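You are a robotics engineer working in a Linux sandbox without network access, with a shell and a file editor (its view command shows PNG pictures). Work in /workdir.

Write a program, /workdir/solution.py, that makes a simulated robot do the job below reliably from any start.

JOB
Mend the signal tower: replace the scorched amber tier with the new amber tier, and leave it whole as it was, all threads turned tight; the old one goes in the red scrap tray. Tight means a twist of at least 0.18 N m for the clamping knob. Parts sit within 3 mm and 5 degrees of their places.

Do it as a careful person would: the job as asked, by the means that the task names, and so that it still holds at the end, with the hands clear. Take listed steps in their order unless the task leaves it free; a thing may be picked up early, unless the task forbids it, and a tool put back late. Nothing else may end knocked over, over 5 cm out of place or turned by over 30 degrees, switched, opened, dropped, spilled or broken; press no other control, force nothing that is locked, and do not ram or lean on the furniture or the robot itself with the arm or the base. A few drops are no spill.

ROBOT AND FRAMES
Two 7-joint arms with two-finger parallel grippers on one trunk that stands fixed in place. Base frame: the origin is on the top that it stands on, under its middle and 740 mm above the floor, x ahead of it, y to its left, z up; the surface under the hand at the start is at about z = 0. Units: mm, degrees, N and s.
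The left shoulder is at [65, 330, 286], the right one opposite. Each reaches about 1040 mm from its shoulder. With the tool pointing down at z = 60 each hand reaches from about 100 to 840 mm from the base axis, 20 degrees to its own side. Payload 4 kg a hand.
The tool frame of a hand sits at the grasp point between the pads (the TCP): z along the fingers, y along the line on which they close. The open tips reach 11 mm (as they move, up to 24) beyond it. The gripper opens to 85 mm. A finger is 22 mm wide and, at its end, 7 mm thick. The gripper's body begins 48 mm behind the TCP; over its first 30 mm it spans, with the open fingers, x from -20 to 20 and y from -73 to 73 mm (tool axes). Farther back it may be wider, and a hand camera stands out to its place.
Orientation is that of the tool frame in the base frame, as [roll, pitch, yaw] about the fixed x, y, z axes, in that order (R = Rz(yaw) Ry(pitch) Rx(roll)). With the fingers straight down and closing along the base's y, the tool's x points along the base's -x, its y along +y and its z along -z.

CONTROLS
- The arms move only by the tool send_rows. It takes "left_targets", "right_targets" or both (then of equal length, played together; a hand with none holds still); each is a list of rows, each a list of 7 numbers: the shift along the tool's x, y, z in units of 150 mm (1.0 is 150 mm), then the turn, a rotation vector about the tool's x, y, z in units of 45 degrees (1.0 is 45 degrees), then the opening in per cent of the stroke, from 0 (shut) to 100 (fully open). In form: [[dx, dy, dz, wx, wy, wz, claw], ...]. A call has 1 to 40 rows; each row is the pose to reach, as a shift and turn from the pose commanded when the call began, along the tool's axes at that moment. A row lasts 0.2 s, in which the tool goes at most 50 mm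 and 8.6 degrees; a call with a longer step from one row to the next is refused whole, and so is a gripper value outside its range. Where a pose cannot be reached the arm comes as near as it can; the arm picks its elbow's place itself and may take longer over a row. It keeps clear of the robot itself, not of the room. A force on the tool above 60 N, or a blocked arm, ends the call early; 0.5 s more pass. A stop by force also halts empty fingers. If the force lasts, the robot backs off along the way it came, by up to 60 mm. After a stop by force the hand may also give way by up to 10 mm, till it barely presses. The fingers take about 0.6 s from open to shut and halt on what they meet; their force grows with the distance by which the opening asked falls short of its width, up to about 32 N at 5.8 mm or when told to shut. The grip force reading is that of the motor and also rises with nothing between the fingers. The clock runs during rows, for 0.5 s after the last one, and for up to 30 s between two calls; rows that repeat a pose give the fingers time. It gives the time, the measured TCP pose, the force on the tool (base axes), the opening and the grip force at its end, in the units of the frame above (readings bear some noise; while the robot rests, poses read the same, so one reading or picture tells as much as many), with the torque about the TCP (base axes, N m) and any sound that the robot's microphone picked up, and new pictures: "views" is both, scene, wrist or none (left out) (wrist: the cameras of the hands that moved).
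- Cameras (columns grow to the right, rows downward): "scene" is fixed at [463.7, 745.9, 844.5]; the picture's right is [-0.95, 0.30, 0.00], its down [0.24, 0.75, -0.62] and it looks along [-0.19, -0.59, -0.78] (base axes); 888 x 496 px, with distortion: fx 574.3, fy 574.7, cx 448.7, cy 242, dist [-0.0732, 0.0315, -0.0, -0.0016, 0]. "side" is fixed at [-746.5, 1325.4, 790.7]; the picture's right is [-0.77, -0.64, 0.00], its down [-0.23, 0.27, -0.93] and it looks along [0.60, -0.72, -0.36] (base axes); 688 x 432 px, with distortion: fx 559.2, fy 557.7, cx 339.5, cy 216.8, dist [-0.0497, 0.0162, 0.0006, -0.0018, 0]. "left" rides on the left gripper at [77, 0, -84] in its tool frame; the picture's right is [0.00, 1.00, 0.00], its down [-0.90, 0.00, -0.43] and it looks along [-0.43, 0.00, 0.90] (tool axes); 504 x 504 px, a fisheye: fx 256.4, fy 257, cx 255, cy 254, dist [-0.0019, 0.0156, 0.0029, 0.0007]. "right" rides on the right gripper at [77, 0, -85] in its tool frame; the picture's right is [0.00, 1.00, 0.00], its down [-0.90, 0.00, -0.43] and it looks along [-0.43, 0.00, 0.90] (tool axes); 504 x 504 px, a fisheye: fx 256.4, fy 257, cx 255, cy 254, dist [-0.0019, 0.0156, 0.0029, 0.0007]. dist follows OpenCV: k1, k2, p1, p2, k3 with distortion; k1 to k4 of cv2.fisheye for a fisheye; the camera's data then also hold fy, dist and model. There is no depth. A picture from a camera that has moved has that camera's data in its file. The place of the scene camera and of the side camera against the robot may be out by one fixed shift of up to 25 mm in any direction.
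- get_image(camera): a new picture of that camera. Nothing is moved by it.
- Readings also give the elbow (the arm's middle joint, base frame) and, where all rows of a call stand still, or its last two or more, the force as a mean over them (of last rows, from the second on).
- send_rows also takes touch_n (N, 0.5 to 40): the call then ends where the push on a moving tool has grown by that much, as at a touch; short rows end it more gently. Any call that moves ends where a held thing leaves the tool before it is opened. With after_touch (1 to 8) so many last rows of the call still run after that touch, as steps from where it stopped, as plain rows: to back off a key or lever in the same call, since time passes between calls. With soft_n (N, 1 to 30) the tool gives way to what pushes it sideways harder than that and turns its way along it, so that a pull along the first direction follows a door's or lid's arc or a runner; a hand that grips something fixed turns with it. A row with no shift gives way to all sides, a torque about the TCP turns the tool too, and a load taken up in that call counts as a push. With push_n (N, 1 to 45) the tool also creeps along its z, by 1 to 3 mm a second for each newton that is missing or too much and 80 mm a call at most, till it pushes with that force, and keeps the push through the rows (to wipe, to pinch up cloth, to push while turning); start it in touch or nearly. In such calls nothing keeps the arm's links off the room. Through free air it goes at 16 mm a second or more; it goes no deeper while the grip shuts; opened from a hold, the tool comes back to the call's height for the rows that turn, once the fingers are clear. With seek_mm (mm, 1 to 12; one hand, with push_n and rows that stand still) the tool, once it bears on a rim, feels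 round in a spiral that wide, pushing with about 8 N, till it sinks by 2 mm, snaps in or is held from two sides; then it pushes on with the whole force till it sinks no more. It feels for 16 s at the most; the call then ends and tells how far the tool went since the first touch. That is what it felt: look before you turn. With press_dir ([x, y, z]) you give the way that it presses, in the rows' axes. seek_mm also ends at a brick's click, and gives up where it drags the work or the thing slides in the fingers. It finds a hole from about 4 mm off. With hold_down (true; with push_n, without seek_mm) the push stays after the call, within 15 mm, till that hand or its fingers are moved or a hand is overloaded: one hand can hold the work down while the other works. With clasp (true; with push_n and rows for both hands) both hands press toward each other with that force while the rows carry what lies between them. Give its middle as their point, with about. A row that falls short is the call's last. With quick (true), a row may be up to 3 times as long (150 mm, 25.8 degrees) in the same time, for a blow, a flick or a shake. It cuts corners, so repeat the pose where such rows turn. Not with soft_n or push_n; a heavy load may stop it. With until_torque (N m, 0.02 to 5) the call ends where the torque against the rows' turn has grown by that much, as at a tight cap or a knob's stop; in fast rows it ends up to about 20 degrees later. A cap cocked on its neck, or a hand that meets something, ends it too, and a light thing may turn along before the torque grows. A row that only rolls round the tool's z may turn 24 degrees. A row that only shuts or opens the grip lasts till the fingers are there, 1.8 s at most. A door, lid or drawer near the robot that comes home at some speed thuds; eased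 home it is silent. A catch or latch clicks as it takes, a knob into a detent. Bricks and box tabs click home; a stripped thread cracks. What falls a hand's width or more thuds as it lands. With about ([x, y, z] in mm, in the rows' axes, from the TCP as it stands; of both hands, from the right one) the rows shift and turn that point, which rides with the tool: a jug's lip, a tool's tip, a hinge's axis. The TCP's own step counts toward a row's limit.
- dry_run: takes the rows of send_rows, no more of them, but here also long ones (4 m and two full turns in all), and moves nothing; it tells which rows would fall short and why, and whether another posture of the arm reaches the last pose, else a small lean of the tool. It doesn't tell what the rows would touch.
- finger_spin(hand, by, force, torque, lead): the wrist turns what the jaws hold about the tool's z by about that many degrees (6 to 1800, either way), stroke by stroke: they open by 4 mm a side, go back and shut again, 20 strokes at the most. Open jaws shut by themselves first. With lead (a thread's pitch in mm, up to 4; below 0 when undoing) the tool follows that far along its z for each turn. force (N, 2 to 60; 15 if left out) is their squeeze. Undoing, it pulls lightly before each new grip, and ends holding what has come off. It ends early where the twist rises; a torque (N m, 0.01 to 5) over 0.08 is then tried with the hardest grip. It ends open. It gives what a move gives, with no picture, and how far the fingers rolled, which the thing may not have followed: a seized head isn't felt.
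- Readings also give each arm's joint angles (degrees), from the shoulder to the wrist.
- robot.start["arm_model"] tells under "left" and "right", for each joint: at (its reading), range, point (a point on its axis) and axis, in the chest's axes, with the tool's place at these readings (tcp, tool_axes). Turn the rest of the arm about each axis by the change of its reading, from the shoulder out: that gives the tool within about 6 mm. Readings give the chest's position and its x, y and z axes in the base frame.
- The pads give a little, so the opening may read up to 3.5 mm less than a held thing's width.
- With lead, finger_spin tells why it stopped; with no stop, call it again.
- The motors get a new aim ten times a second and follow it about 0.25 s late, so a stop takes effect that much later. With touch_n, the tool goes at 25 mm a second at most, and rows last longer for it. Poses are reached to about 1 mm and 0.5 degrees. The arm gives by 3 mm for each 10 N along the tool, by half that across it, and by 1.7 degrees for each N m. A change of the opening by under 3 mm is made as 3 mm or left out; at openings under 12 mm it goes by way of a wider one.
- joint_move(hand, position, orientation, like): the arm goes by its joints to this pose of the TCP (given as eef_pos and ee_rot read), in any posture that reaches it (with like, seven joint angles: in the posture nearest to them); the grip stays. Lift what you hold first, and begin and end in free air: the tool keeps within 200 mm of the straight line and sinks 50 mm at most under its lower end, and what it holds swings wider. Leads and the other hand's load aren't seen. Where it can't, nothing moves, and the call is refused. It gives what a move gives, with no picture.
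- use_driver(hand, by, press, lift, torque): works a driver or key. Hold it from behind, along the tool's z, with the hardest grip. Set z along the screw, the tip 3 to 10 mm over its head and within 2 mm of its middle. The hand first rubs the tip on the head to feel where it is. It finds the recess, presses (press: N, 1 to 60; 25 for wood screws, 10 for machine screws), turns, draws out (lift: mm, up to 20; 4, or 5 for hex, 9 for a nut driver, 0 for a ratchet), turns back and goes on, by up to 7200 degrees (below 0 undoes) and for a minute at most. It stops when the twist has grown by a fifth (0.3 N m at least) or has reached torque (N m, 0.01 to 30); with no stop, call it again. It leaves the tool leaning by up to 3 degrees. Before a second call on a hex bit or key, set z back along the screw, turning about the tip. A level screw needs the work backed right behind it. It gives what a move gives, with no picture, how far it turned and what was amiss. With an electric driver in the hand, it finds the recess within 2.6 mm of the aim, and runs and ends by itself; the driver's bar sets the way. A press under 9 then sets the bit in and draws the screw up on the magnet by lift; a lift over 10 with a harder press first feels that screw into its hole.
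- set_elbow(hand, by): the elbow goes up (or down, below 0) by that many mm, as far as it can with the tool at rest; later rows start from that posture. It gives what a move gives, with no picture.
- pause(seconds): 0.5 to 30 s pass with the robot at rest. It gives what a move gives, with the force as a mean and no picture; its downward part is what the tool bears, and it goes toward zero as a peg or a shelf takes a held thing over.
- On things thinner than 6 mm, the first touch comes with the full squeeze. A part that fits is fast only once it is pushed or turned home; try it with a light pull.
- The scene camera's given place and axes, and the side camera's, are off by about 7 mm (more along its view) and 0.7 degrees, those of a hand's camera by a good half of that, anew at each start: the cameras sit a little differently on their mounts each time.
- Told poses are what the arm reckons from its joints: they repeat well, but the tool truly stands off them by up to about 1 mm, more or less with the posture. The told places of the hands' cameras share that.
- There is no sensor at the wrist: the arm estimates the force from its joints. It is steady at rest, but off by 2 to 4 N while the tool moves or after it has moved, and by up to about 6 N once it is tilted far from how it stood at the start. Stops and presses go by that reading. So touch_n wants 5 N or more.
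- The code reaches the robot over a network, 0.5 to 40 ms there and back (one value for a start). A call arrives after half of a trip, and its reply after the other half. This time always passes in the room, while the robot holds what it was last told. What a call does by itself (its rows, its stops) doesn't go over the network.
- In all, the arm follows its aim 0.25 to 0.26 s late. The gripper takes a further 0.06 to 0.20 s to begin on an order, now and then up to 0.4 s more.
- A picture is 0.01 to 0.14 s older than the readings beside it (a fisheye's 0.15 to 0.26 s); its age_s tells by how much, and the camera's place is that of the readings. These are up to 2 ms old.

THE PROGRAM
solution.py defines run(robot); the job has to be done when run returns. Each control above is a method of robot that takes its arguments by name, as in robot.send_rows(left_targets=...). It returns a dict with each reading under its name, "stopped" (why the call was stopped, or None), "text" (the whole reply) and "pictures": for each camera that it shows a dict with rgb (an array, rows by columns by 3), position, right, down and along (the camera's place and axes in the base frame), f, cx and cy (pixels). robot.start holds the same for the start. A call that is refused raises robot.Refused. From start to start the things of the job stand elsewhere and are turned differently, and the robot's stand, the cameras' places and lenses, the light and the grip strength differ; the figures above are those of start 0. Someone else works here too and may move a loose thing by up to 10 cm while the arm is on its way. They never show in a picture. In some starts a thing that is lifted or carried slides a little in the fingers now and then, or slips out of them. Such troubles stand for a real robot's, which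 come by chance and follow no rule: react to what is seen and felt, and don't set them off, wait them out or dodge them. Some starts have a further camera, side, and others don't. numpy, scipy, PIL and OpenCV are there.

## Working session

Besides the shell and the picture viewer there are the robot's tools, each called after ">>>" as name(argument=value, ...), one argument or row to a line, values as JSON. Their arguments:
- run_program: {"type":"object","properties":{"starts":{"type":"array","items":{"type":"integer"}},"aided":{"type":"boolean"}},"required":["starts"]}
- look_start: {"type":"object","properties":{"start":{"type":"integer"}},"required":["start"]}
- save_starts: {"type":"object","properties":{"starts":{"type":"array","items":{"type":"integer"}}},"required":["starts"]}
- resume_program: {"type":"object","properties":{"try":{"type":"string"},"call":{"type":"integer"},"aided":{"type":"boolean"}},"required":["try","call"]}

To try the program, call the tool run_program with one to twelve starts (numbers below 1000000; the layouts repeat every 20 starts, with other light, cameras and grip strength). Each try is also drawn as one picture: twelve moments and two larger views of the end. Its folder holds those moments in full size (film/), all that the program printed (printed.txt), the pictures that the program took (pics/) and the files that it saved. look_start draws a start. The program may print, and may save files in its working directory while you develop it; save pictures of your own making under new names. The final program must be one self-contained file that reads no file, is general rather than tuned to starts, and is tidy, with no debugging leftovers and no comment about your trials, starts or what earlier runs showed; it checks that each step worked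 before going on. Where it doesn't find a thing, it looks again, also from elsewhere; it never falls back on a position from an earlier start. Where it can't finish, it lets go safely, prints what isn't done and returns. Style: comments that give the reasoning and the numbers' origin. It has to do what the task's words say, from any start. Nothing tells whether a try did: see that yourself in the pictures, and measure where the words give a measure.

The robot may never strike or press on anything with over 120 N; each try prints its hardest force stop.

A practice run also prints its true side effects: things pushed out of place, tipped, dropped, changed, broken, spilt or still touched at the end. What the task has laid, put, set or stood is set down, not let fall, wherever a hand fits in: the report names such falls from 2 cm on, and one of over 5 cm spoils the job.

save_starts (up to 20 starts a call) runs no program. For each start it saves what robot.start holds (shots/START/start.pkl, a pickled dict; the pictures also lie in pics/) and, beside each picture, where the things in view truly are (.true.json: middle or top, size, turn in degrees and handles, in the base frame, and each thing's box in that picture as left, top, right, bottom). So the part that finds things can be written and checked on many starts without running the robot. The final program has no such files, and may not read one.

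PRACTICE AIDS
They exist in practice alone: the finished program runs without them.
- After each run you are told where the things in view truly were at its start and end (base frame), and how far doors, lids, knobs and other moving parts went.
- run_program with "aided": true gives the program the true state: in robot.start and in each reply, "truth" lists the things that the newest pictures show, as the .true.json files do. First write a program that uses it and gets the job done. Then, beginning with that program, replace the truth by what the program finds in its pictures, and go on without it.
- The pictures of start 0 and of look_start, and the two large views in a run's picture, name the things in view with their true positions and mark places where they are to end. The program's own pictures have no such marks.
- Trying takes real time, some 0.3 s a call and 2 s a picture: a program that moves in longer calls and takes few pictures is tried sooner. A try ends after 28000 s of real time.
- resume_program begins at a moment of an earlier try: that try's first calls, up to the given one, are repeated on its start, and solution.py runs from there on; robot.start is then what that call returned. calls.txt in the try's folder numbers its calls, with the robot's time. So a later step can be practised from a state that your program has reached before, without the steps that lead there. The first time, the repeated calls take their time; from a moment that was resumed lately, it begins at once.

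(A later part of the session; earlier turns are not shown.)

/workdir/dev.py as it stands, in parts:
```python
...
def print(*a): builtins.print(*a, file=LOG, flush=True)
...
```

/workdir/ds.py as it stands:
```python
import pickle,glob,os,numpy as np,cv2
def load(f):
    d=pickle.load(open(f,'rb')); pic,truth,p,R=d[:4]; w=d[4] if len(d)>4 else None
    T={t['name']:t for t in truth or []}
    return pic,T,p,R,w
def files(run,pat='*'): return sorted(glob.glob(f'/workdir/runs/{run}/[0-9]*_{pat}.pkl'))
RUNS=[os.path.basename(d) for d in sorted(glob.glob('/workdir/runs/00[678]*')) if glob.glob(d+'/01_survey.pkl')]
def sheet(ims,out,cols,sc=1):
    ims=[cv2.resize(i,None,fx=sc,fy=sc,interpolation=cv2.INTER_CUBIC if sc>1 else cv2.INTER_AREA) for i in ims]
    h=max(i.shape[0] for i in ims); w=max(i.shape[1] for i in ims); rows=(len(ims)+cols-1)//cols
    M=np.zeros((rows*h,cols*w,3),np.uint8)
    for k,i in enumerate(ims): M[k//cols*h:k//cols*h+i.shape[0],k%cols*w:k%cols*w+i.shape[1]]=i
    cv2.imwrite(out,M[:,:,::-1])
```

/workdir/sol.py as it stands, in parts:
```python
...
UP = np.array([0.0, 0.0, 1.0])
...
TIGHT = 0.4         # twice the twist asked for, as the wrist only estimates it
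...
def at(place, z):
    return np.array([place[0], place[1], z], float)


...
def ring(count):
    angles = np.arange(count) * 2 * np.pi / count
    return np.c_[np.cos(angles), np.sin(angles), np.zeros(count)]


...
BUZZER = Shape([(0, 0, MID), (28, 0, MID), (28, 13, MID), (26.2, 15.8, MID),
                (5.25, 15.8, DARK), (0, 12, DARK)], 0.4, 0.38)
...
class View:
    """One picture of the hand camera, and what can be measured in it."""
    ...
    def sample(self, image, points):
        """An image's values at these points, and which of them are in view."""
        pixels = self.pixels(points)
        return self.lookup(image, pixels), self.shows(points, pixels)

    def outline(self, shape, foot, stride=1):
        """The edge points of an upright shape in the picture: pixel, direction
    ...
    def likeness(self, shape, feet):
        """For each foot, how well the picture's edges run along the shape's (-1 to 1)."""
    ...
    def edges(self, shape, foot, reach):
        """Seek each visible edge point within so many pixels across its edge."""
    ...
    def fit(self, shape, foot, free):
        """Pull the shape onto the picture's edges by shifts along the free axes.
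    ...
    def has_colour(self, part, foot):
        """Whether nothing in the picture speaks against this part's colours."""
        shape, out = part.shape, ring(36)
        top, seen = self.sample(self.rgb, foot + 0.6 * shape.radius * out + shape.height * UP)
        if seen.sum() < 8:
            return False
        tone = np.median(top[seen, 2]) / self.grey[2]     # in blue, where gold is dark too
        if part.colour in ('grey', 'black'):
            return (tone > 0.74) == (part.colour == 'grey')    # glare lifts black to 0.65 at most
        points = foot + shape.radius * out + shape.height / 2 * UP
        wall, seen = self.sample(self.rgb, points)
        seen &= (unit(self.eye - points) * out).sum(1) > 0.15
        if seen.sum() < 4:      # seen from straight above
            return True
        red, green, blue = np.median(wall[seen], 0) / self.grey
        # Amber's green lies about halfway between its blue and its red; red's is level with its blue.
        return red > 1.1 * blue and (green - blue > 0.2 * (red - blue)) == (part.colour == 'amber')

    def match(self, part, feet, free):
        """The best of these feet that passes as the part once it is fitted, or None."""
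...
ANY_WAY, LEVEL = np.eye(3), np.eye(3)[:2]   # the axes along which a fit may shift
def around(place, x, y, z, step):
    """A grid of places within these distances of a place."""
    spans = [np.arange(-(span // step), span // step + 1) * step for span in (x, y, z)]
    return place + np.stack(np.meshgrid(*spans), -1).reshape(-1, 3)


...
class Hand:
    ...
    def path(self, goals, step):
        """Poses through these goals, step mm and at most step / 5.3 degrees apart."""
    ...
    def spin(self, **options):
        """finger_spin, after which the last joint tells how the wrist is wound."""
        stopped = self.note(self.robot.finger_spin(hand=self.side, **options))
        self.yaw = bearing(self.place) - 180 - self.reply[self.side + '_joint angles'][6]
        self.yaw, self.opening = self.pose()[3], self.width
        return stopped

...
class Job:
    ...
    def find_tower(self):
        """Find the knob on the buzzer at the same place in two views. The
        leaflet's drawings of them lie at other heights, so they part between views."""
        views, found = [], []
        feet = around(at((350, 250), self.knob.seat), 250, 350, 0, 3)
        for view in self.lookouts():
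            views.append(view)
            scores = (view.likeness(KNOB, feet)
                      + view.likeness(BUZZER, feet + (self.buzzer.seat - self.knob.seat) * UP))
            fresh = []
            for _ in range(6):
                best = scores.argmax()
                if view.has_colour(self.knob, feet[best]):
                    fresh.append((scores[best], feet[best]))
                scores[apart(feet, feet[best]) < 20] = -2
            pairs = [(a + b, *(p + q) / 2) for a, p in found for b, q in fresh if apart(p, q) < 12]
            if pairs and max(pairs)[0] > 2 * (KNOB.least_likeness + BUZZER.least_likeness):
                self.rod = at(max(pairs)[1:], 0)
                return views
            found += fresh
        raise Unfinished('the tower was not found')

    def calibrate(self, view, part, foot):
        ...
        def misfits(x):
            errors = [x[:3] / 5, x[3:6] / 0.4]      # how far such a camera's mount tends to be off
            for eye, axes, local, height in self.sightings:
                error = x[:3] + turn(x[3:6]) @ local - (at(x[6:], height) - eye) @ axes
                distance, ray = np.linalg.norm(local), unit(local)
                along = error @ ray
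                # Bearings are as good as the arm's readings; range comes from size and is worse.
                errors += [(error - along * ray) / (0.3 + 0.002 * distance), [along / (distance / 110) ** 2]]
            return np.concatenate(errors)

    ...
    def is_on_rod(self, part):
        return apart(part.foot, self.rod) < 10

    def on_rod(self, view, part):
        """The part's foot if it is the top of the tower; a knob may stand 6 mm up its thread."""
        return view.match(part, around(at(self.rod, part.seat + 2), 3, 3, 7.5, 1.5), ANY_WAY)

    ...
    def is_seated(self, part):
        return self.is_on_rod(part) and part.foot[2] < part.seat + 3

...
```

```bash
cd /workdir && cut -c1-190 runs/010_start1005/log.txt
```

```text
[15s #2] tower [360.5 187.    0. ] 2
   cal clampi [361.5 185.9 165.3] err [-3.5  5.9  5.8] mount [0.0, -1.99, 4.46, 0.04, -0.0, -0.0] rod [361.5 185.7]
   cal clampi [369.4 181.9 158.3] err [ 4.4  1.9 -1.2] mount [2.47, 3.1, 6.2, -0.03, 0.09, 0.06] rod [364.2 179.7]
   cal clampi [364.2 180.8 158.1] err [-0.8  0.8 -1.4] mount [2.97, 3.23, 5.95, -0.03, 0.0, -0.14] rod [364.6 179.6]
   cal clampi [364.3 179.3 160.6] err [-0.7 -0.7  1.1] mount [2.82, 3.27, 6.1, -0.03, 0.02, -0.14] rod [364.4 179.6]
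   cal clampi [364.8 179.2 161. ] err [-0.2 -0.8  1.5] mount [2.72, 3.26, 6.26, -0.03, 0.04, -0.14] rod [364.4 179.6]
[36s #7] survey tray [370. 370.   0.] 0 new [249.4  31.8   0. ] err [1.4 0.8 0. ]
[44s #8] found clamping knob [364.5 179.8 160.4] err [-0.5 -0.2  0.9]
   cal clampi [364.  179.5 159.5] err [-1.  -0.5  0. ] mount [2.59, 3.16, 6.1, -0.07, 0.09, -0.14] rod [364.4 179.6]
   spin 130.4 [364.7 180.1 189.6] 47.2 -870.0 None -49.99947640308521
   spin 200.9 [364.4 180.6 192. ] 47.2 -730.0 None -40.50139625773031
   spin 270.0 [364.6 179.9 199.2] 31.6 -720.0 it has come off its thread and is still held -40.59965093450405
[273s #9] took clamping knob 31.6 [38.9, 10.1, 15.2, 112.1, -3.1, 58.7, -161.7]
   plan clampi [415.  45.   0.] (-110, np.float64(0.0))
   stock [365. 370.] []
   hand [276s #10] [415.6  43.6 196.6] err [-0.4 -1.4 -0.9] rel [ -0.1  -1.3 -28.5] w 31.6
   hand [280s #11] [415.1  44.9  55.5] err [-0.9 -1.1 -1. ] rel [ -0.1  -1.4 -28.4] w 31.6
   go {'step': 5, 'touch_n': 8} to [415.2  46.3  23.4] at [415.8  46.3  28. ] F [-1.0, 0.1, 1.1] T [-0.07, -0.17, -0.02] stopped in row 13 (left hand): the force on the to
   hand [284s #12] [416.   45.3   0. ] err [-0.  -0.7 -0.5] rel [  0.1  -0.9 -28. ] w 31.6
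   plan clampi [416.   45.3   0. ] (-100, 0.0)
[290s #13] found clamping knob [414.9  46.9   0. ] err [-1.1  0.9 -0.5]
   cal buzzer [363.6 180.6 145.7] err [-1.4  0.6  1.7] mount [2.67, 3.25, 6.28, -0.08, 0.1, -0.12] rod [364.2 179.5]
[292s #14] found buzzer [363.6 180.6 145.7] err [-1.4  0.6  1.7]
   cal buzzer [364.8 178.8 143.5] err [-0.2 -1.2 -0.5] mount [2.41, 2.94, 6.13, -0.16, 0.19, -0.11] rod [364.4 179.5]
[302s #15] took buzzer 56.0 [34.0, 9.7, 9.1, 112.2, -1.8, 58.2, -114.1]
   plan buzzer [340.  -5.   0.] (-80, np.float64(0.0))
   stock [365. 370.] []
   hand [305s #16] [340.3  -5.8 201.1] err [ 0.3 -0.8  0.1] rel [ -0.   -0.5 -22.8] w 56.0
   hand [308s #17] [340.7  -4.8  55.5] err [-0.3 -1.8 -0.5] rel [  0.1  -0.5 -22.7] w 56.0
   go {'step': 5, 'touch_n': 8} to [340.6  -4.3  17.7] at [340.6  -3.9  22.4] F [0.4, -0.1, 0.7] T [0.04, -0.01, 0.15] stopped in row 13 (left hand): the force on the to
   hand [313s #18] [340.6  -4.5   0. ] err [-0.4 -1.5  0. ] rel [ -0.1  -0.5 -22.4] w 56.0
   plan buzzer [340.6  -4.5   0. ] (-80, 0.0)
[318s #19] found buzzer [339.   -2.8   0. ] err [-2.   0.2  0. ]
   cal red ti [364.3 179.8 106.9] err [-0.7 -0.2 -1.1] mount [2.39, 2.77, 6.17, -0.26, 0.19, -0.1] rod [364.3 179.6]
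[321s #20] found red tier [364.3 179.8 106.9] err [-0.7 -0.2 -1.1]
   cal red ti [364.5 178.7 107.8] err [-0.5 -1.3 -0.2] mount [2.32, 2.35, 6.11, -0.41, 0.23, -0.1] rod [364.4 179.5]
[332s #21] took red tier 56.0 [35.2, 9.6, 10.1, 112.3, -1.5, 57.9, -114.4]
   plan red ti [425. -60.   0.] (-90, np.float64(0.0))
   stock [365. 370.] []
   hand [335s #22] [425.1 -59.7 197.4] err [ 0.1 -0.7  0.4] rel [  0.   -0.1 -27.5] w 56.0
   hand [338s #23] [425.1 -60.1  55.1] err [ 0.1 -1.1  0.1] rel [  0.   -0.2 -27.2] w 56.0
   go {'step': 5, 'touch_n': 8} to [425.1 -59.9  22.2] at [424.7 -59.8  27.5] F [0.1, 0.0, 1.4] T [0.08, -0.01, 0.33] stopped in row 13 (left hand): the force on the to
   hand [343s #24] [424.7 -60.    0. ] err [-0.3 -1.   0. ] rel [ -0.   -0.1 -27.5] w 56.0
   plan red ti [424.7 -60.    0. ] (-90, 0.0)
[348s #25] found red tier [423.9 -58.7   0. ] err [-1.1  0.3  0. ]
   cal scorch [364.6 179.6  70.9] err [-0.4 -0.4 -1.1] mount [2.36, 2.31, 6.1, -0.43, 0.21, -0.09] rod [364.4 179.5]
[352s #26] found scorched amber tier [364.6 179.6  70.9] err [-0.4 -0.4 -1.1]
   cal scorch [364.9 179.1  71.9] err [-0.1 -0.9 -0.1] mount [2.19, 2.09, 6.12, -0.5, 0.27, -0.08] rod [364.5 179.5]
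[362s #27] took scorched amber tier 56.0 [59.5, 31.6, 14.5, 96.4, 21.4, 84.8, -142.9]
   stock [365. 370.] []
   plan scorch [365. 370.   4.] (-60, np.float64(42.0))
   stock [365. 370.] []
   hand [368s #29] [364.6 370.  198.8] err [-0.4 -0.  -0.2] rel [ -0.6  -0.  -25.1] w 56.0
   hand [373s #30] [364.4 371.1  55.7] err [ 0.4 -0.9 -0.3] rel [ -0.6   0.2 -25.1] w 56.0
   go {'step': 5, 'touch_n': 8} to [365.  370.9  24.1] at [364.5 370.9  28.8] F [-0.1, 0.0, 1.9] T [-0.37, -0.07, 0.11] stopped in row 12 (left hand): the force on the to
   hand [377s #31] [364.  371.1   3.7] err [ 0.  -0.9 -0.3] rel [ -0.4   0.2 -25.2] w 56.0
   plan scorch [364.  371.1   4. ] (-60, 42)
[382s #32] found scorched amber tier [363.8 370.2   4. ] err [-1.2 -0.8  0. ]
   plan new am [247.   31.2   0. ] (-90, 42)
[387s #33] found new amber tier [247.6  30.4   0. ] err [-0.4 -0.6  0. ]
   plan new am [247.6  30.4   0. ] (-90, 42)
[402s #35] took new amber tier 55.6 [76.1, 39.3, 11.3, 80.8, 9.5, 98.8, -156.6]
   hand [404s #36] [364.1 179.6 200.6] err [ 0.1 -0.4 -0.4] rel [ -0.3  -0.4 -25.3] w 55.6
   hand [406s #37] [364.6 179.8 177.2] err [-0.4 -0.2 -0.8] rel [ -0.   -0.2 -25.5] w 55.6
   go {'step': 5, 'touch_n': 8} to [364.6 180.   92.7] at [364.2 180.1  97.2] F [0.1, 0.0, 1.2] T [-0.2, -0.02, 0.0] stopped in row 1 (left hand): the force on the too
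   hand [413s #38] [364.5 179.5  71.9] err [ 0.5 -0.5 -0.1] rel [  0.2  -0.6 -25.3] w 55.6
   cal new am [364.  179.7  71. ] err [ 0.  -0.3 -1. ] mount [2.08, 2.04, 6.12, -0.52, 0.32, -0.11] rod [364.5 179.5]
[418s #39] found new amber tier [364.  179.7  71. ] err [ 0.  -0.3 -1. ]
   plan red ti [423.9 -58.7   0. ] (-90, 0.0)
[421s #40] found red tier [424.3 -59.3   0. ] err [-0.7 -0.3  0. ]
   plan red ti [424.3 -59.3   0. ] (-90, 0.0)
[434s #42] took red tier 56.0 [50.8, 34.1, 7.4, 74.6, -4.5, 71.7, -133.3]
   hand [438s #43] [365.1 179.5 196.2] err [-0.9 -0.5  0.2] rel [ -0.2  -0.1 -28. ] w 56.0
   hand [440s #44] [364.7 179.4 177.1] err [-0.3 -0.6  0.1] rel [ -0.1  -0.3 -27.8] w 56.0
   go {'step': 5, 'touch_n': 8} to [364.8 179.7 130.9] at [364.4 179.4 135.7] F [0.0, -0.1, 0.5] T [0.03, -0.04, 0.16] stopped in row 15 (left hand): the force on the to
   hand [444s #45] [364.7 179.  107.9] err [-0.3 -1.  -0.1] rel [  0.2  -0.4 -27.8] w 56.0
   cal red ti [364.7 179.4 107.4] err [-0.3 -0.6 -0.6] mount [2.1, 2.01, 6.13, -0.54, 0.3, -0.12] rod [364.5 179.5]
[449s #46] found red tier [364.7 179.4 107.4] err [-0.3 -0.6 -0.6]
   plan buzzer [339.9  -3.5   0. ] (-90, 0.0)
[453s #47] found buzzer [340.2  -3.4   0. ] err [-0.8 -0.4  0. ]
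   plan buzzer [340.2  -3.4   0. ] (-90, 0.0)
buzzer: it is no longer where it was
   plan buzzer [340.1  -4.3   0. ] (-90, 0.0)
[466s #50] found buzzer [339.7  -3.8   0. ] err [-1.3 -0.8  0. ]
   plan buzzer [339.7  -3.8   0. ] (-90, 0.0)
buzzer: it is no longer where it was
   plan buzzer [340.2  -4.1   0. ] (-90, 0.0)
[480s #53] found buzzer [339.3  -3.5   0. ] err [-1.7 -0.5  0. ]
   plan buzzer [339.3  -3.5   0. ] (-90, 0.0)
buzzer: it is no longer where it was
   plan buzzer [340.2  -4.    0. ] (-90, 0.0)
[493s #56] found buzzer [339.5  -3.4   0. ] err [-1.5 -0.4  0. ]
   plan buzzer [339.5  -3.4   0. ] (-90, 0.0)
buzzer: it is no longer where it was
   plan buzzer [340.2  -3.9   0. ] (-90, 0.0)
[506s #59] found buzzer [339.4  -3.4   0. ] err [-1.6 -0.4  0. ]
   plan buzzer [339.4  -3.4   0. ] (-90, 0.0)
buzzer: it is no longer where it was
   plan buzzer [340.  -4.   0.] (-90, 0.0)
[520s #62] found buzzer [339.6  -3.9   0. ] err [-1.4 -0.9  0. ]
   plan buzzer [339.6  -3.9   0. ] (-90, 0.0)
[533s #64] took buzzer 55.2 [55.6, 21.2, 7.7, 95.9, -3.0, 62.7, -137.3]
   hand [536s #65] [365.3 179.  202.4] err [ 0.3 -1.  -0.6] rel [ -0.    0.1 -22.4] w 55.2
   hand [538s #66] [364.9 179.4 177.2] err [-0.1 -0.6  0.2] rel [ -0.    0.2 -22.5] w 55.2
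   go {'step': 5, 'touch_n': 8} to [364.9 179.2 161.7] at [365.4 179.1 166.2] F [-0.6, 0.1, 0.7] T [-0.13, -0.26, 0.26] stopped in row 8 (left hand): the force on the too
   hand [541s #67] [365.4 178.9 143.9] err [-0.6 -1.1 -0.1] rel [ -0.   -0.2 -22.3] w 55.2
   cal buzzer [364.6 182.1 147.8] err [-1.4  2.1  3.8] mount [2.08, 1.99, 6.24, -0.56, 0.3, -0.13] rod [364.5 179.5]
[545s #68] found buzzer [364.6 182.1 147.8] err [-1.4  2.1  3.8]
   cal buzzer [365.3 179.  143.9] err [-0.7 -1.  -0.1] mount [1.91, 1.86, 6.22, -0.6, 0.36, -0.12] rod [364.5 179.5]
[555s #69] took buzzer 54.7 [37.3, 9.8, 13.2, 112.1, -2.6, 58.5, -113.2]
   hand [557s #70] [364.9 179.  201. ] err [-0.1 -1.  -1. ] rel [ -0.   -0.  -23.2] w 54.7
   hand [559s #71] [364.  178.9 177.5] err [ 0.  -1.1 -0.5] rel [ -0.1  -0.1 -23.1] w 54.7
   hand [561s #72] [364.7 179.  177.1] err [-0.3 -1.  -0.9] rel [ -0.4  -0.6 -23.3] w 54.7
   go {'step': 5, 'touch_n': 8} to [365.1 179.6 162.4] at [364.8 180.2 166.7] F [0.2, -0.2, 1.1] T [0.06, 0.09, 0.21] stopped in row 8 (left hand): the force on the too
   hand [564s #73] [365.  179.8 143.6] err [ 0.  -1.2 -0.4] rel [  0.1  -0.4 -23.1] w 54.7
   cal buzzer [364.4 180.1 144.3] err [-0.6 -0.9  0.3] mount [1.9, 1.84, 6.25, -0.62, 0.36, -0.12] rod [364.5 179.5]
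[568s #74] found buzzer [364.4 180.1 144.3] err [-0.6 -0.9  0.3]
   plan clampi [415.4  46.3   0. ] (-110, 0.0)
[571s #75] found clamping knob [415.2  45.2   0. ] err [-0.8 -0.8 -0.5]
   plan clampi [415.2  45.2   0. ] (-110, 0.0)
[584s #77] took clamping knob 31.6 [44.5, 23.8, 8.1, 91.9, -3.2, 64.4, -105.3]
   hand [587s #78] [363.8 178.9 196.8] err [-0.2 -1.1 -0.7] rel [  0.    0.2 -27.7] w 31.6
   hand [589s #79] [364.5 179.6 176.8] err [-0.5 -1.4 -0.7] rel [ -0.1  -0.3 -27.6] w 31.6
   go {'step': 5, 'touch_n': 8} to [364.6 179.9 182.4] at [364.8 179.1 192.5] F [0.7, -0.6, 2.0] T [0.11, 0.1, 0.17] stopped in row 5 (left hand): the force on the too
   hand [592s #80] [364.7 179.8 165.6] err [-0.3 -0.2  0.1] rel [ -0.1   0.7 -26.9] w 31.6
   go {'push_n': 5} to [364.8 179.1 192.5] at [365.5 180.9 191.8] F [-0.6, 5.5, 5.6] T [0.28, -0.22, 0.1] 
   go {'step': 1.5, 'touch_n': 12} to [365.5 180.9 198.8] at [365.5 180.9 191.9] F [-0.1, -1.4, -0.6] T [0.11, -0.25, 0.06] stopped in row 5 (left hand): the force on the too
   spin 664.5 [365.2 179.9 190.8] 47.2 850.0 None -440.3958110907058
   spin 724.5 [365.1 180.5 189.3] 47.2 720.0 None -440.9968583068617
   spin 784.9 [364.8 180.  189.7] 47.2 398.0 the twist at the wrist rose to the torque asked for -191.59930185731142
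[791s #81] found clamping knob [364.6 180.5 161.2] err [-0.4  0.5  1.7]
The tower is mended, and the scorched tier is in the tray.
cpu 31.679361061
```

```bash
cd /workdir && cat > dv.py <<'E'
from sol import *
from ds import sheet
import pickle,glob,os
np.set_printoptions(precision=2,suppress=True,linewidth=170)
class H:
    def __init__(s,p,R,w): s.place,s.axes,s.width=p,R,w; s.load=None
class Rb: start={}
def tfoot(t): return np.array([*t['centre'][:2],t['centre'][2]-t['size'][2]/2])
def get(run,n):
    f=glob.glob(f'/workdir/runs/{run}/{n:03d}_*.pkl')[0] if isinstance(n,int) else n
    pic,tr,p,R,w,m,load=pickle.load(open(f,'rb'))
    v=View(pic,H(p,R,w),m); v.raw=pic['rgb']; v.load=load; v.tag=os.path.basename(f)[4:-4]
    return v,{t['name']:t for t in tr or []}
def draw(v,shape,foot,size=470,gamma=0.8):
    px,ac,rise,seen=v.outline(shape,foot); c=px.mean(0).astype(int); half=int(np.abs(px-c).max()+12); sc=size/(2*half)
    M=np.array([[sc,0,-(c[0]-half)*sc],[0,sc,-(c[1]-half)*sc]],float)
    im=cv2.warpAffine((255*(v.raw/255)**gamma).astype(np.uint8),M,(size,size),flags=cv2.INTER_CUBIC)
    for p in px[seen]: cv2.circle(im,tuple(np.rint(M@[*p,1]).astype(int).tolist()),1,(0,255,0),-1)
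    _,fd,_,w=v.edges(shape,foot,2)
    for p in fd[w>0.3]: cv2.circle(im,tuple(np.rint(M@[*p,1]).astype(int).tolist()),1,(255,0,255),-1)
    return im
J=Job(Rb()); PN={'clamping knob':J.knob,'buzzer':J.buzzer,'red tier':J.red,'amber tier':J.new,'scorched amber tier':J.old}
E
python3 - <<'E'
from dv import *
ims=[]
for n in (49,52,64,68,14,48):
    v,T=get('010_start1005',n); f0=tfoot(T['buzzer']); feet=around(f0,6,6,0,1.5); s=v.likeness(BUZZER,feet)
    foot,q=v.fit(BUZZER,feet[s.argmax()],LEVEL if f0[2]<9 else ANY_WAY)
    tp,seen=v.sample(v.rgb,foot+0.6*28*ring(36)+16*UP)
    print(n,s.max(),q,foot-f0,np.median(tp[:,2])/v.grey[2],v.grey); ims.append(draw(v,BUZZER,foot))
sheet(ims,'v/a.png',3)
E
grep -v "cal \|plan\|stock" runs/010_start3008/log.txt | tail -22 | cut -c1-170
```

```text
49 0.6100553206309128 0.704645443558693 [-0.75 -1.15  0.  ] 0.7317788 [146. 140. 130.]
52 0.6506224685652751 0.7192115139479589 [-0.45 -1.52  0.  ] 0.727811 [154. 148. 138.]
64 0.6479018005718138 0.7369832595189413 [-0.49 -1.09  0.  ] 0.74385506 [150. 144. 133.]
68 0.5737168849104718 0.5956497270370198 [-0.99 -0.75  0.1 ] 1.0767101 [149. 141. 132.]
14 0.6131053423391915 0.6350708432355017 [-0.96 -0.16  0.4 ] 1.0810212 [150. 141. 131.]
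48 0.6785566646897748 0.689110902703811 [-0.89 -1.33  0.  ] 1.0062683 [141. 135. 126.]
[452s #47] found buzzer [468.8 355.1   0. ] err [-1.2 -0.9  0. ]
[467s #49] took buzzer 56.0 [47.3, 41.3, 87.0, 101.7, -42.4, 79.3, -121.8]
   hand [470s #50] [364.1 279.5 202. ] err [ 0.1 -0.5 -0. ] rel [ -0.3  -1.2 -22.7] w 56.0
   hand [473s #51] [364.4 279.3 177.5] err [-0.6 -0.7  0.5] rel [ -0.5  -1.  -22.6] w 56.0
   hand [474s #52] [364.7 280.5 177.4] err [-0.3 -0.5  0.4] rel [ -0.3  -0.9 -22.5] w 56.0
   go {'step': 5, 'touch_n': 8} to [365.  281.4 161.9] at [364.8 281.4 166.7] F [-0.6, -0.4, -1.4] T [0.09, -0.09, 0.06] stopped in row 8 (left hand): the force on the to
   hand [478s #53] [364.3 280.7 144.1] err [-0.7 -0.3  0.1] rel [ -0.4  -0.6 -22.6] w 56.0
[482s #54] found buzzer [363.9 280.  142.7] err [-1.1 -1.  -1.3]
[485s #55] found clamping knob [279.  125.3   0. ] err [-1.  -0.7 -0.5]
[498s #57] took clamping knob 31.7 [115.0, 21.0, 93.1, 119.6, -23.5, 63.7, -100.8]
   hand [501s #58] [365.2 279.4 197.7] err [ 0.2 -0.6 -0.8] rel [ -0.3  -0.5 -28. ] w 31.7
   hand [503s #59] [364.8 280.4 177.4] err [-0.2 -0.6 -1.1] rel [ -0.2  -0.6 -27.7] w 31.7
   go {'step': 5, 'touch_n': 8} to [365.  281.  183.1] at [365.1 280.2 193.2] F [-1.2, 0.2, 0.1] T [-0.24, -0.13, 0.11] stopped in row 5 (left hand): the force on the too
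   hand [506s #60] [364.8 280.  165.9] err [-0.2 -0.   0.4] rel [ -0.3  -0.2 -27.3] w 31.7
   go {'push_n': 5} to [365.1 280.2 193.2] at [365.1 280.2 192.7] F [-0.4, -0.9, 4.4] T [0.09, 0.2, 0.04] 
   go {'step': 1.5, 'touch_n': 12} to [365.1 280.2 199.7] at [365.1 280.1 192.7] F [0.4, -0.5, -0.2] T [-0.07, 0.06, 0.03] stopped in row 5 (left hand): the force on the 
   spin 574.5 [364.7 280.  189.9] 47.2 750.0 None -340.0026179845722
   spin 633.9 [365.1 280.1 187.8] 47.2 730.0 None -350.10034906549595
   spin 689.6 [365.2 280.2 186.9] 47.2 479.0 the twist at the wrist rose to the torque asked for -253.49738201542772
[697s #61] found clamping knob [364.5 280.9 162. ] err [-0.5  0.9  2.5]
The tower is mended, and the scorched tier is in the tray.
cpu 27.003410688000002
```

View /workdir/v/a.png

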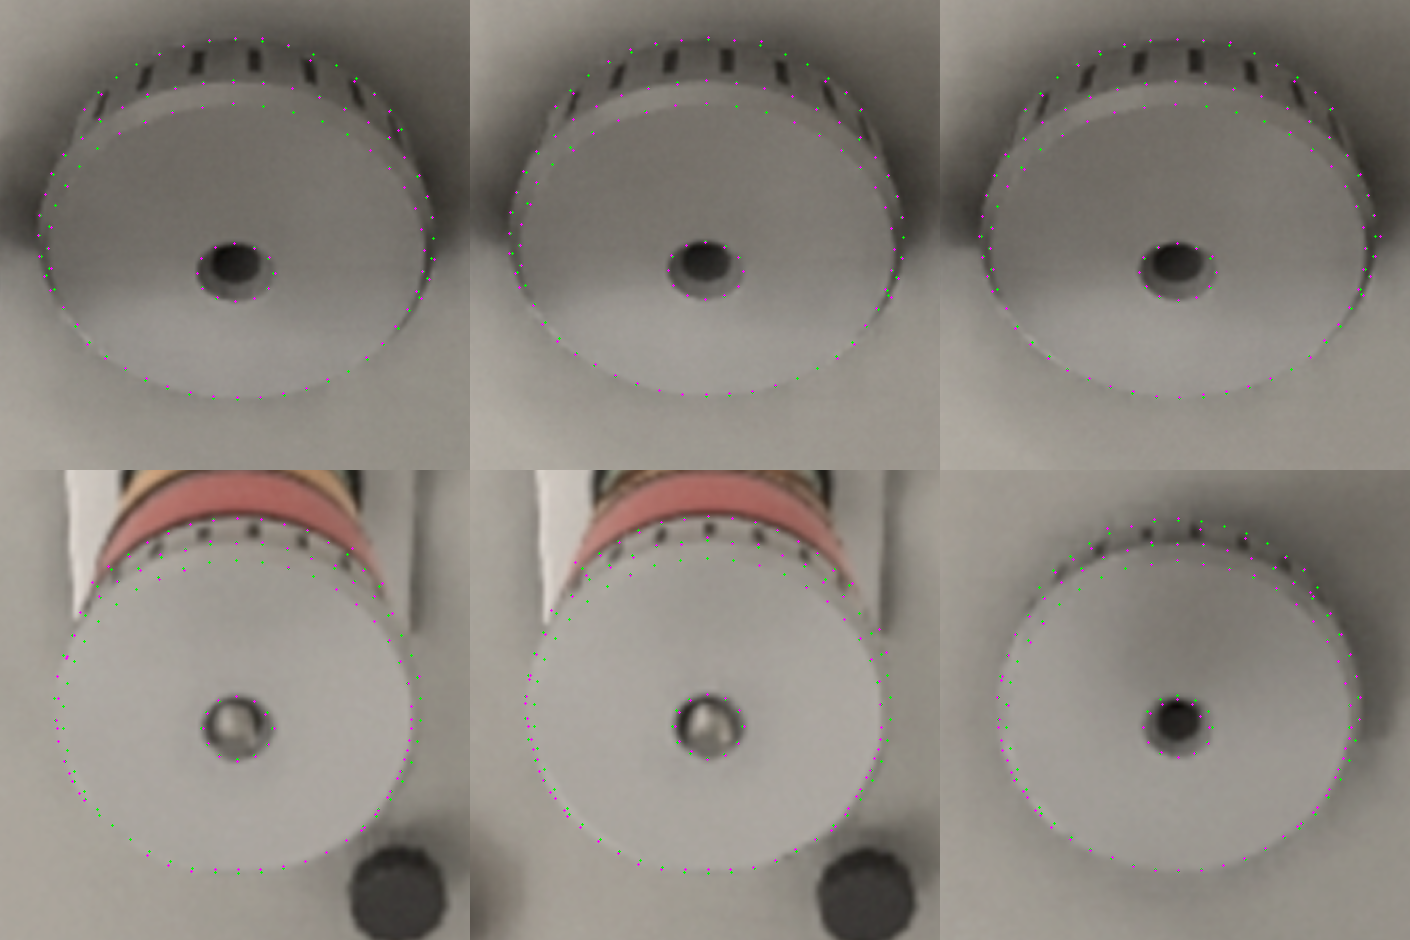

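```bash
cd /workdir && python3 - <<'E'
s=open('sol.py').read()
def rep(a,b):
    global s
    assert s.count(a)==1,(s.count(a),a)
    s=s.replace(a,b)
rep("""        if part.colour in ('grey', 'black'):
            return (tone > 0.74) == (part.colour == 'grey')    # glare lifts black to 0.65 at most
""","""        if part.colour == 'grey':
            return tone > 0.55      # the hand's shadow takes it down to 0.7
        if part.colour == 'black':
            return tone < 0.8       # glare takes it up to 0.65
""")
rep("""        return view.match(part, around(at(self.rod, part.seat + 2), 3, 3, 7.5, 1.5), ANY_WAY)""",
"""        play = 3 * (part is self.knob)
        return view.match(part, around(at(self.rod, part.seat + play), 3, 3, play, 1), ANY_WAY)""")
rep("x[3:6] / 0.4]","x[3:6] / 0.6]")
rep("""        for _ in range(6):
            stopped = hand.spin(by=1800, force=20, torque=TIGHT, lead=1)
            if stopped:
                self.tight = 'twist' in stopped
                break
""","""        turned = 0
        for _ in range(6):
            stopped = hand.spin(by=1800, force=20, torque=TIGHT, lead=1)
            turned += hand.reply['fingers rolled']
            if stopped:
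                # Over five turns are left; a twist that comes much sooner is a crossed thread.
                self.tight = 'twist' in stopped and turned > 4 * 360
                break
""")
rep("return self.is_on_rod(part) and part.foot[2] < part.seat + 3","return self.is_on_rod(part) and part.foot[2] < part.seat + 5")
open('sol.py','w').write(s)
E
cat sol.py dev.py > solution.py
```

```text
(no output)
```

>>> run_program(
  starts=[9015,10016,4009,8014,11017,6011,12019,20000,20101,20202,20303,20404],
  aided=true,
)

```text
start 9015: the program ran to its end; ended at 725 s after 294 calls; force stops 0; side effects: none; picture: runs/011_start9015/film.png
truly, at the start (base frame, mm): green tier middle [365.0, 180.0, 54.0], turned -90.0 degrees; amber tier middle [331.0, 42.0, 18.0], turned 154.0 degrees; red tier middle [365.0, 180.0, 126.0], turned -90.0 degrees; buzzer middle [365.0, 180.0, 152.0], turned -90.0 degrees; clamping knob middle [365.0, 180.0, 172.0], turned -90.0 degrees; scorched amber tier middle [365.0, 180.0, 90.0], turned -90.0 degrees; red scrap tray top [365.0, 370.0, 4.0], turned -90.0 degrees; scrap tray middle [365.0, 370.0, 15.0], turned -90.0 degrees; tower leaflet middle [592.0, 286.0, 133.0], turned -81.0 degrees
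truly, at the end (base frame, mm): green tier middle [365.0, 180.0, 54.0], turned -90.0 degrees; amber tier middle [365.0, 180.0, 90.0], turned 135.0 degrees; red tier middle [365.0, 180.0, 126.0], turned -90.0 degrees; buzzer middle [364.0, 180.0, 152.0], turned -83.0 degrees; clamping knob middle [365.0, 180.0, 172.0], turned 157.0 degrees; scorched amber tier middle [365.0, 371.0, 22.0], turned -60.0 degrees; red scrap tray top [365.0, 370.0, 4.0], turned -90.0 degrees; tower leaflet middle [592.0, 286.0, 133.0], turned -81.0 degrees; scrap tray middle [365.0, 370.0, 15.0], turned -90.0 degrees
clamping knob: something is under it
The tower is mended, and the scorched tier is in the tray.

start 10016: the program ran to its end; ended at 700 s after 276 calls; force stops 0; side effects: none; picture: runs/011_start10016/film.png
truly, at the start (base frame, mm): green tier middle [365.0, 230.0, 54.0], turned -90.0 degrees; amber tier middle [324.0, 121.0, 18.0], turned -46.0 degrees; red tier middle [365.0, 230.0, 126.0], turned -90.0 degrees; buzzer middle [365.0, 230.0, 152.0], turned -90.0 degrees; clamping knob middle [365.0, 230.0, 172.0], turned -90.0 degrees; scorched amber tier middle [365.0, 230.0, 90.0], turned -90.0 degrees; red scrap tray top [365.0, 420.0, 4.0], turned -90.0 degrees; scrap tray middle [365.0, 420.0, 15.0], turned -90.0 degrees; red tape gun middle [304.0, 754.0, 29.0], turned 10.0 degrees
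truly, at the end (base frame, mm): green tier middle [365.0, 230.0, 54.0], turned -90.0 degrees; amber tier middle [365.0, 230.0, 90.0], turned -37.0 degrees; red tier middle [366.0, 230.0, 126.0], turned -90.0 degrees; buzzer middle [365.0, 230.0, 152.0], turned -91.0 degrees; clamping knob middle [365.0, 230.0, 172.0], turned -17.0 degrees; scorched amber tier middle [365.0, 420.0, 22.0], turned -60.0 degrees; red scrap tray top [365.0, 420.0, 4.0], turned -90.0 degrees; tower leaflet middle [606.0, 232.0, 133.0], turned -83.0 degrees; scrap tray middle [365.0, 420.0, 15.0], turned -90.0 degrees
The tower is mended, and the scorched tier is in the tray.

start 4009: the program ran to its end; ended at 715 s after 286 calls; force stops 0; side effects: none; picture: runs/011_start4009/film.png
truly, at the start (base frame, mm): green tier middle [365.0, 180.0, 54.0], turned -90.0 degrees; amber tier middle [365.0, -19.0, 18.0], turned -144.0 degrees; red tier middle [365.0, 180.0, 126.0], turned -90.0 degrees; buzzer middle [365.0, 180.0, 152.0], turned -90.0 degrees; clamping knob middle [365.0, 180.0, 172.0], turned -90.0 degrees; scorched amber tier middle [365.0, 180.0, 90.0], turned -90.0 degrees; red scrap tray top [365.0, 370.0, 4.0], turned -90.0 degrees; scrap tray middle [365.0, 370.0, 15.0], turned -90.0 degrees; red tape gun middle [304.0, 704.0, 29.0], turned 10.0 degrees; tower leaflet middle [602.0, 189.0, 133.0], turned -90.0 degrees
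truly, at the end (base frame, mm): green tier middle [364.0, 180.0, 54.0], turned -90.0 degrees; amber tier middle [365.0, 180.0, 90.0], turned -144.0 degrees; red tier middle [365.0, 180.0, 126.0], turned -90.0 degrees; buzzer middle [365.0, 180.0, 152.0], turned -90.0 degrees; clamping knob middle [365.0, 180.0, 172.0], turned -18.0 degrees; scorched amber tier middle [366.0, 370.0, 22.0], turned -60.0 degrees; red scrap tray top [365.0, 370.0, 4.0], turned -90.0 degrees; tower leaflet middle [602.0, 189.0, 133.0], turned -90.0 degrees; scrap tray middle [365.0, 370.0, 15.0], turned -90.0 degrees
The tower is mended, and the scorched tier is in the tray.

start 8014: the program ran to its end; ended at 714 s after 280 calls; force stops 0; side effects: none; picture: runs/011_start8014/film.png
truly, at the start (base frame, mm): green tier middle [365.0, 230.0, 54.0], turned -90.0 degrees; amber tier middle [420.0, 10.0, 18.0], turned 7.0 degrees; red tier middle [365.0, 230.0, 126.0], turned -90.0 degrees; buzzer middle [365.0, 230.0, 152.0], turned -90.0 degrees; clamping knob middle [365.0, 230.0, 172.0], turned -90.0 degrees; scorched amber tier middle [365.0, 230.0, 90.0], turned -90.0 degrees; red scrap tray top [365.0, 420.0, 4.0], turned -90.0 degrees; scrap tray middle [365.0, 420.0, 15.0], turned -90.0 degrees; tower leaflet middle [615.0, 300.0, 133.0], turned -81.0 degrees; blue plug middle [232.0, -115.0, 6.0], turned 180.0 degrees; red plug middle [308.0, -155.0, 6.0], turned 180.0 degrees
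truly, at the end (base frame, mm): green tier middle [364.0, 230.0, 54.0], turned -90.0 degrees; amber tier middle [365.0, 231.0, 90.0], turned 7.0 degrees; red tier middle [365.0, 230.0, 126.0], turned -99.0 degrees; buzzer middle [365.0, 230.0, 152.0], turned -90.0 degrees; clamping knob middle [365.0, 230.0, 172.0], turned -17.0 degrees; scorched amber tier middle [366.0, 421.0, 22.0], turned -60.0 degrees; red scrap tray top [365.0, 420.0, 4.0], turned -90.0 degrees; tower leaflet middle [615.0, 300.0, 133.0], turned -81.0 degrees; scrap tray middle [365.0, 420.0, 15.0], turned -90.0 degrees
The tower is mended, and the scorched tier is in the tray.

start 11017: the program ran to its end; ended at 795 s after 405 calls; force stops 0; side effects: none; picture: runs/011_start11017/film.png
truly, at the start (base frame, mm): green tier middle [365.0, 280.0, 54.0], turned -90.0 degrees; amber tier middle [260.0, 351.0, 18.0], turned 161.0 degrees; red tier middle [365.0, 280.0, 126.0], turned -90.0 degrees; buzzer middle [365.0, 280.0, 152.0], turned -90.0 degrees; clamping knob middle [365.0, 280.0, 172.0], turned -90.0 degrees; scorched amber tier middle [365.0, 280.0, 90.0], turned -90.0 degrees; red scrap tray top [365.0, 470.0, 4.0], turned -90.0 degrees; scrap tray middle [365.0, 470.0, 15.0], turned -90.0 degrees; tower leaflet middle [644.0, 257.0, 133.0], turned -80.0 degrees; red plug middle [308.0, -105.0, 6.0], turned 180.0 degrees; blue plug middle [232.0, -65.0, 6.0], turned 180.0 degrees
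truly, at the end (base frame, mm): green tier middle [365.0, 280.0, 54.0], turned -90.0 degrees; amber tier middle [364.0, 281.0, 90.0], turned 165.0 degrees; red tier middle [365.0, 280.0, 126.0], turned -100.0 degrees; buzzer middle [365.0, 280.0, 152.0], turned -90.0 degrees; clamping knob middle [365.0, 280.0, 172.0], turned -15.0 degrees; scorched amber tier middle [365.0, 470.0, 22.0], turned -60.0 degrees; red scrap tray top [365.0, 470.0, 4.0], turned -90.0 degrees; tower leaflet middle [644.0, 257.0, 133.0], turned -80.0 degrees; scrap tray middle [365.0, 470.0, 15.0], turned -90.0 degrees
new amber tier: it sticks on the rod
The tower is mended, and the scorched tier is in the tray.

start 6011: the program ran to its end; ended at 712 s after 279 calls; force stops 0; side effects: none; picture: runs/011_start6011/film.png
truly, at the start (base frame, mm): green tier middle [365.0, 180.0, 54.0], turned -90.0 degrees; amber tier middle [404.0, 18.0, 18.0], turned 50.0 degrees; red tier middle [365.0, 180.0, 126.0], turned -90.0 degrees; buzzer middle [365.0, 180.0, 152.0], turned -90.0 degrees; clamping knob middle [365.0, 180.0, 172.0], turned -90.0 degrees; scorched amber tier middle [365.0, 180.0, 90.0], turned -90.0 degrees; red scrap tray top [365.0, 370.0, 4.0], turned -90.0 degrees; scrap tray middle [365.0, 370.0, 15.0], turned -90.0 degrees; red plug middle [308.0, -205.0, 6.0], turned 179.0 degrees; blue plug middle [232.0, -165.0, 6.0], turned 179.0 degrees; tower leaflet middle [611.0, 220.0, 133.0], turned -81.0 degrees; black plug middle [346.0, -275.0, 6.0], turned 179.0 degrees
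truly, at the end (base frame, mm): green tier middle [365.0, 180.0, 54.0], turned -90.0 degrees; amber tier middle [366.0, 180.0, 90.0], turned 50.0 degrees; red tier middle [365.0, 180.0, 126.0], turned -90.0 degrees; buzzer middle [365.0, 180.0, 152.0], turned -91.0 degrees; clamping knob middle [365.0, 180.0, 172.0], turned 170.0 degrees; scorched amber tier middle [365.0, 369.0, 22.0], turned -61.0 degrees; red scrap tray top [365.0, 370.0, 4.0], turned -90.0 degrees; tower leaflet middle [611.0, 220.0, 133.0], turned -81.0 degrees; scrap tray middle [365.0, 370.0, 15.0], turned -90.0 degrees
The tower is mended, and the scorched tier is in the tray.

start 12019: the program ran to its end; ended at 711 s after 295 calls; force stops 0; side effects: none; picture: runs/011_start12019/film.png
truly, at the start (base frame, mm): green tier middle [365.0, 180.0, 54.0], turned -90.0 degrees; amber tier middle [429.0, 255.0, 18.0], turned 83.0 degrees; red tier middle [365.0, 180.0, 126.0], turned -90.0 degrees; buzzer middle [365.0, 180.0, 152.0], turned -90.0 degrees; clamping knob middle [365.0, 180.0, 172.0], turned -90.0 degrees; scorched amber tier middle [365.0, 180.0, 90.0], turned -90.0 degrees; red scrap tray top [365.0, 370.0, 4.0], turned -90.0 degrees; scrap tray middle [365.0, 370.0, 15.0], turned -90.0 degrees; tower leaflet middle [630.0, 295.0, 133.0], turned -101.0 degrees; red tape gun middle [304.0, 704.0, 29.0], turned 10.0 degrees
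truly, at the end (base frame, mm): green tier middle [365.0, 180.0, 54.0], turned -90.0 degrees; amber tier middle [365.0, 180.0, 90.0], turned 44.0 degrees; red tier middle [365.0, 181.0, 126.0], turned -91.0 degrees; buzzer middle [366.0, 181.0, 152.0], turned -91.0 degrees; clamping knob middle [365.0, 180.0, 172.0], turned -16.0 degrees; scorched amber tier middle [365.0, 369.0, 22.0], turned -60.0 degrees; red scrap tray top [365.0, 370.0, 4.0], turned -90.0 degrees; scrap tray middle [365.0, 370.0, 15.0], turned -90.0 degrees; tower leaflet middle [630.0, 295.0, 133.0], turned -101.0 degrees
The tower is mended, and the scorched tier is in the tray.

start 20000: the program ran to its end; ended at 708 s after 283 calls; force stops 0; side effects: none; picture: runs/011_start20000/film.png
truly, at the start (base frame, mm): green tier middle [365.0, 230.0, 54.0], turned -90.0 degrees; amber tier middle [216.0, 42.0, 18.0], turned 136.0 degrees; red tier middle [365.0, 230.0, 126.0], turned -90.0 degrees; buzzer middle [365.0, 230.0, 152.0], turned -90.0 degrees; clamping knob middle [365.0, 230.0, 172.0], turned -90.0 degrees; scorched amber tier middle [365.0, 230.0, 90.0], turned -90.0 degrees; red scrap tray top [365.0, 420.0, 4.0], turned -90.0 degrees; scrap tray middle [365.0, 420.0, 15.0], turned -90.0 degrees; tower leaflet middle [588.0, 188.0, 133.0], turned -80.0 degrees
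truly, at the end (base frame, mm): green tier middle [365.0, 230.0, 54.0], turned -90.0 degrees; amber tier middle [365.0, 230.0, 90.0], turned 136.0 degrees; red tier middle [366.0, 230.0, 126.0], turned -89.0 degrees; buzzer middle [365.0, 231.0, 152.0], turned -78.0 degrees; clamping knob middle [365.0, 230.0, 172.0], turned -10.0 degrees; scorched amber tier middle [365.0, 420.0, 22.0], turned -60.0 degrees; red scrap tray top [365.0, 420.0, 4.0], turned -90.0 degrees; tower leaflet middle [588.0, 188.0, 133.0], turned -80.0 degrees; scrap tray middle [365.0, 420.0, 15.0], turned -90.0 degrees
The tower is mended, and the scorched tier is in the tray.

start 20101: the program ran to its end; ended at 711 s after 286 calls; force stops 0; side effects: none; picture: runs/011_start20101/film.png
truly, at the start (base frame, mm): green tier middle [365.0, 230.0, 54.0], turned -90.0 degrees; amber tier middle [258.0, 122.0, 18.0], turned 45.0 degrees; red tier middle [365.0, 230.0, 126.0], turned -90.0 degrees; buzzer middle [365.0, 230.0, 152.0], turned -90.0 degrees; clamping knob middle [365.0, 230.0, 172.0], turned -90.0 degrees; scorched amber tier middle [365.0, 230.0, 90.0], turned -90.0 degrees; red scrap tray top [365.0, 420.0, 4.0], turned -90.0 degrees; scrap tray middle [365.0, 420.0, 15.0], turned -90.0 degrees; tower leaflet middle [613.0, 257.0, 133.0], turned -82.0 degrees
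truly, at the end (base frame, mm): green tier middle [364.0, 230.0, 54.0], turned -90.0 degrees; amber tier middle [365.0, 230.0, 90.0], turned 46.0 degrees; red tier middle [365.0, 229.0, 126.0], turned -90.0 degrees; buzzer middle [364.0, 230.0, 152.0], turned -90.0 degrees; clamping knob middle [365.0, 230.0, 172.0], turned -15.0 degrees; scorched amber tier middle [365.0, 420.0, 22.0], turned -60.0 degrees; red scrap tray top [365.0, 420.0, 4.0], turned -90.0 degrees; tower leaflet middle [613.0, 257.0, 133.0], turned -82.0 degrees; scrap tray middle [365.0, 420.0, 15.0], turned -90.0 degrees
The tower is mended, and the scorched tier is in the tray.

start 20202: the program ran to its end; ended at 724 s after 290 calls; force stops 0; side effects: none; picture: runs/011_start20202/film.png
truly, at the start (base frame, mm): green tier middle [365.0, 180.0, 54.0], turned -90.0 degrees; amber tier middle [253.0, 61.0, 18.0], turned 160.0 degrees; red tier middle [365.0, 180.0, 126.0], turned -90.0 degrees; buzzer middle [365.0, 180.0, 152.0], turned -90.0 degrees; clamping knob middle [365.0, 180.0, 172.0], turned -90.0 degrees; scorched amber tier middle [365.0, 180.0, 90.0], turned -90.0 degrees; red scrap tray top [365.0, 370.0, 4.0], turned -90.0 degrees; scrap tray middle [365.0, 370.0, 15.0], turned -90.0 degrees; tower leaflet middle [617.0, 283.0, 133.0], turned -101.0 degrees; red tape gun middle [304.0, 704.0, 29.0], turned 10.0 degrees
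truly, at the end (base frame, mm): green tier middle [365.0, 180.0, 54.0], turned -90.0 degrees; amber tier middle [366.0, 180.0, 90.0], turned -138.0 degrees; red tier middle [365.0, 180.0, 126.0], turned -90.0 degrees; buzzer middle [365.0, 180.0, 152.0], turned -90.0 degrees; clamping knob middle [365.0, 180.0, 172.0], turned -29.0 degrees; scorched amber tier middle [364.0, 370.0, 22.0], turned -60.0 degrees; red scrap tray top [365.0, 370.0, 4.0], turned -90.0 degrees; tower leaflet middle [617.0, 283.0, 133.0], turned -101.0 degrees; scrap tray middle [365.0, 370.0, 15.0], turned -90.0 degrees
new amber tier: it is no longer where it was
The tower is mended, and the scorched tier is in the tray.

start 20303: the program ran to its end; ended at 717 s after 283 calls; force stops 0; side effects: none; picture: runs/011_start20303/film.png
truly, at the start (base frame, mm): green tier middle [365.0, 280.0, 54.0], turned -90.0 degrees; amber tier middle [410.0, 139.0, 18.0], turned -81.0 degrees; red tier middle [365.0, 280.0, 126.0], turned -90.0 degrees; buzzer middle [365.0, 280.0, 152.0], turned -90.0 degrees; clamping knob middle [365.0, 280.0, 172.0], turned -90.0 degrees; scorched amber tier middle [365.0, 280.0, 90.0], turned -90.0 degrees; red scrap tray top [365.0, 470.0, 4.0], turned -90.0 degrees; scrap tray middle [365.0, 470.0, 15.0], turned -90.0 degrees; tower leaflet middle [667.0, 308.0, 133.0], turned -92.0 degrees
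truly, at the end (base frame, mm): green tier middle [365.0, 280.0, 54.0], turned -90.0 degrees; amber tier middle [365.0, 280.0, 90.0], turned -91.0 degrees; red tier middle [365.0, 281.0, 126.0], turned -90.0 degrees; buzzer middle [366.0, 280.0, 152.0], turned -80.0 degrees; clamping knob middle [365.0, 280.0, 172.0], turned -18.0 degrees; scorched amber tier middle [365.0, 470.0, 22.0], turned -60.0 degrees; red scrap tray top [365.0, 470.0, 4.0], turned -90.0 degrees; scrap tray middle [365.0, 470.0, 15.0], turned -90.0 degrees; tower leaflet middle [667.0, 308.0, 133.0], turned -92.0 degrees
The tower is mended, and the scorched tier is in the tray.

start 20404: the program ran to its end; ended at 717 s after 285 calls; force stops 0; side effects: none; picture: runs/011_start20404/film.png
truly, at the start (base frame, mm): green tier middle [365.0, 180.0, 54.0], turned -90.0 degrees; amber tier middle [296.0, 18.0, 18.0], turned -119.0 degrees; red tier middle [365.0, 180.0, 126.0], turned -90.0 degrees; buzzer middle [365.0, 180.0, 152.0], turned -90.0 degrees; clamping knob middle [365.0, 180.0, 172.0], turned -90.0 degrees; scorched amber tier middle [365.0, 180.0, 90.0], turned -90.0 degrees; red scrap tray top [365.0, 370.0, 4.0], turned -90.0 degrees; scrap tray middle [365.0, 370.0, 15.0], turned -90.0 degrees; red plug middle [308.0, -205.0, 6.0], turned 179.0 degrees; blue plug middle [232.0, -165.0, 6.0], turned 179.0 degrees; tower leaflet middle [571.0, 283.0, 133.0], turned -90.0 degrees; red tape gun middle [304.0, 704.0, 29.0], turned 10.0 degrees; black plug middle [346.0, -275.0, 6.0], turned 179.0 degrees
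truly, at the end (base frame, mm): green tier middle [365.0, 180.0, 54.0], turned -90.0 degrees; amber tier middle [365.0, 179.0, 90.0], turned -119.0 degrees; red tier middle [365.0, 180.0, 126.0], turned -90.0 degrees; buzzer middle [365.0, 180.0, 152.0], turned -88.0 degrees; clamping knob middle [365.0, 180.0, 172.0], turned -14.0 degrees; scorched amber tier middle [364.0, 370.0, 22.0], turned -60.0 degrees; red scrap tray top [365.0, 370.0, 4.0], turned -90.0 degrees; tower leaflet middle [571.0, 283.0, 133.0], turned -90.0 degrees; scrap tray middle [365.0, 370.0, 15.0], turned -90.0 degrees
buzzer: it is no longer where it was
The tower is mended, and the scorched tier is in the tray.
```

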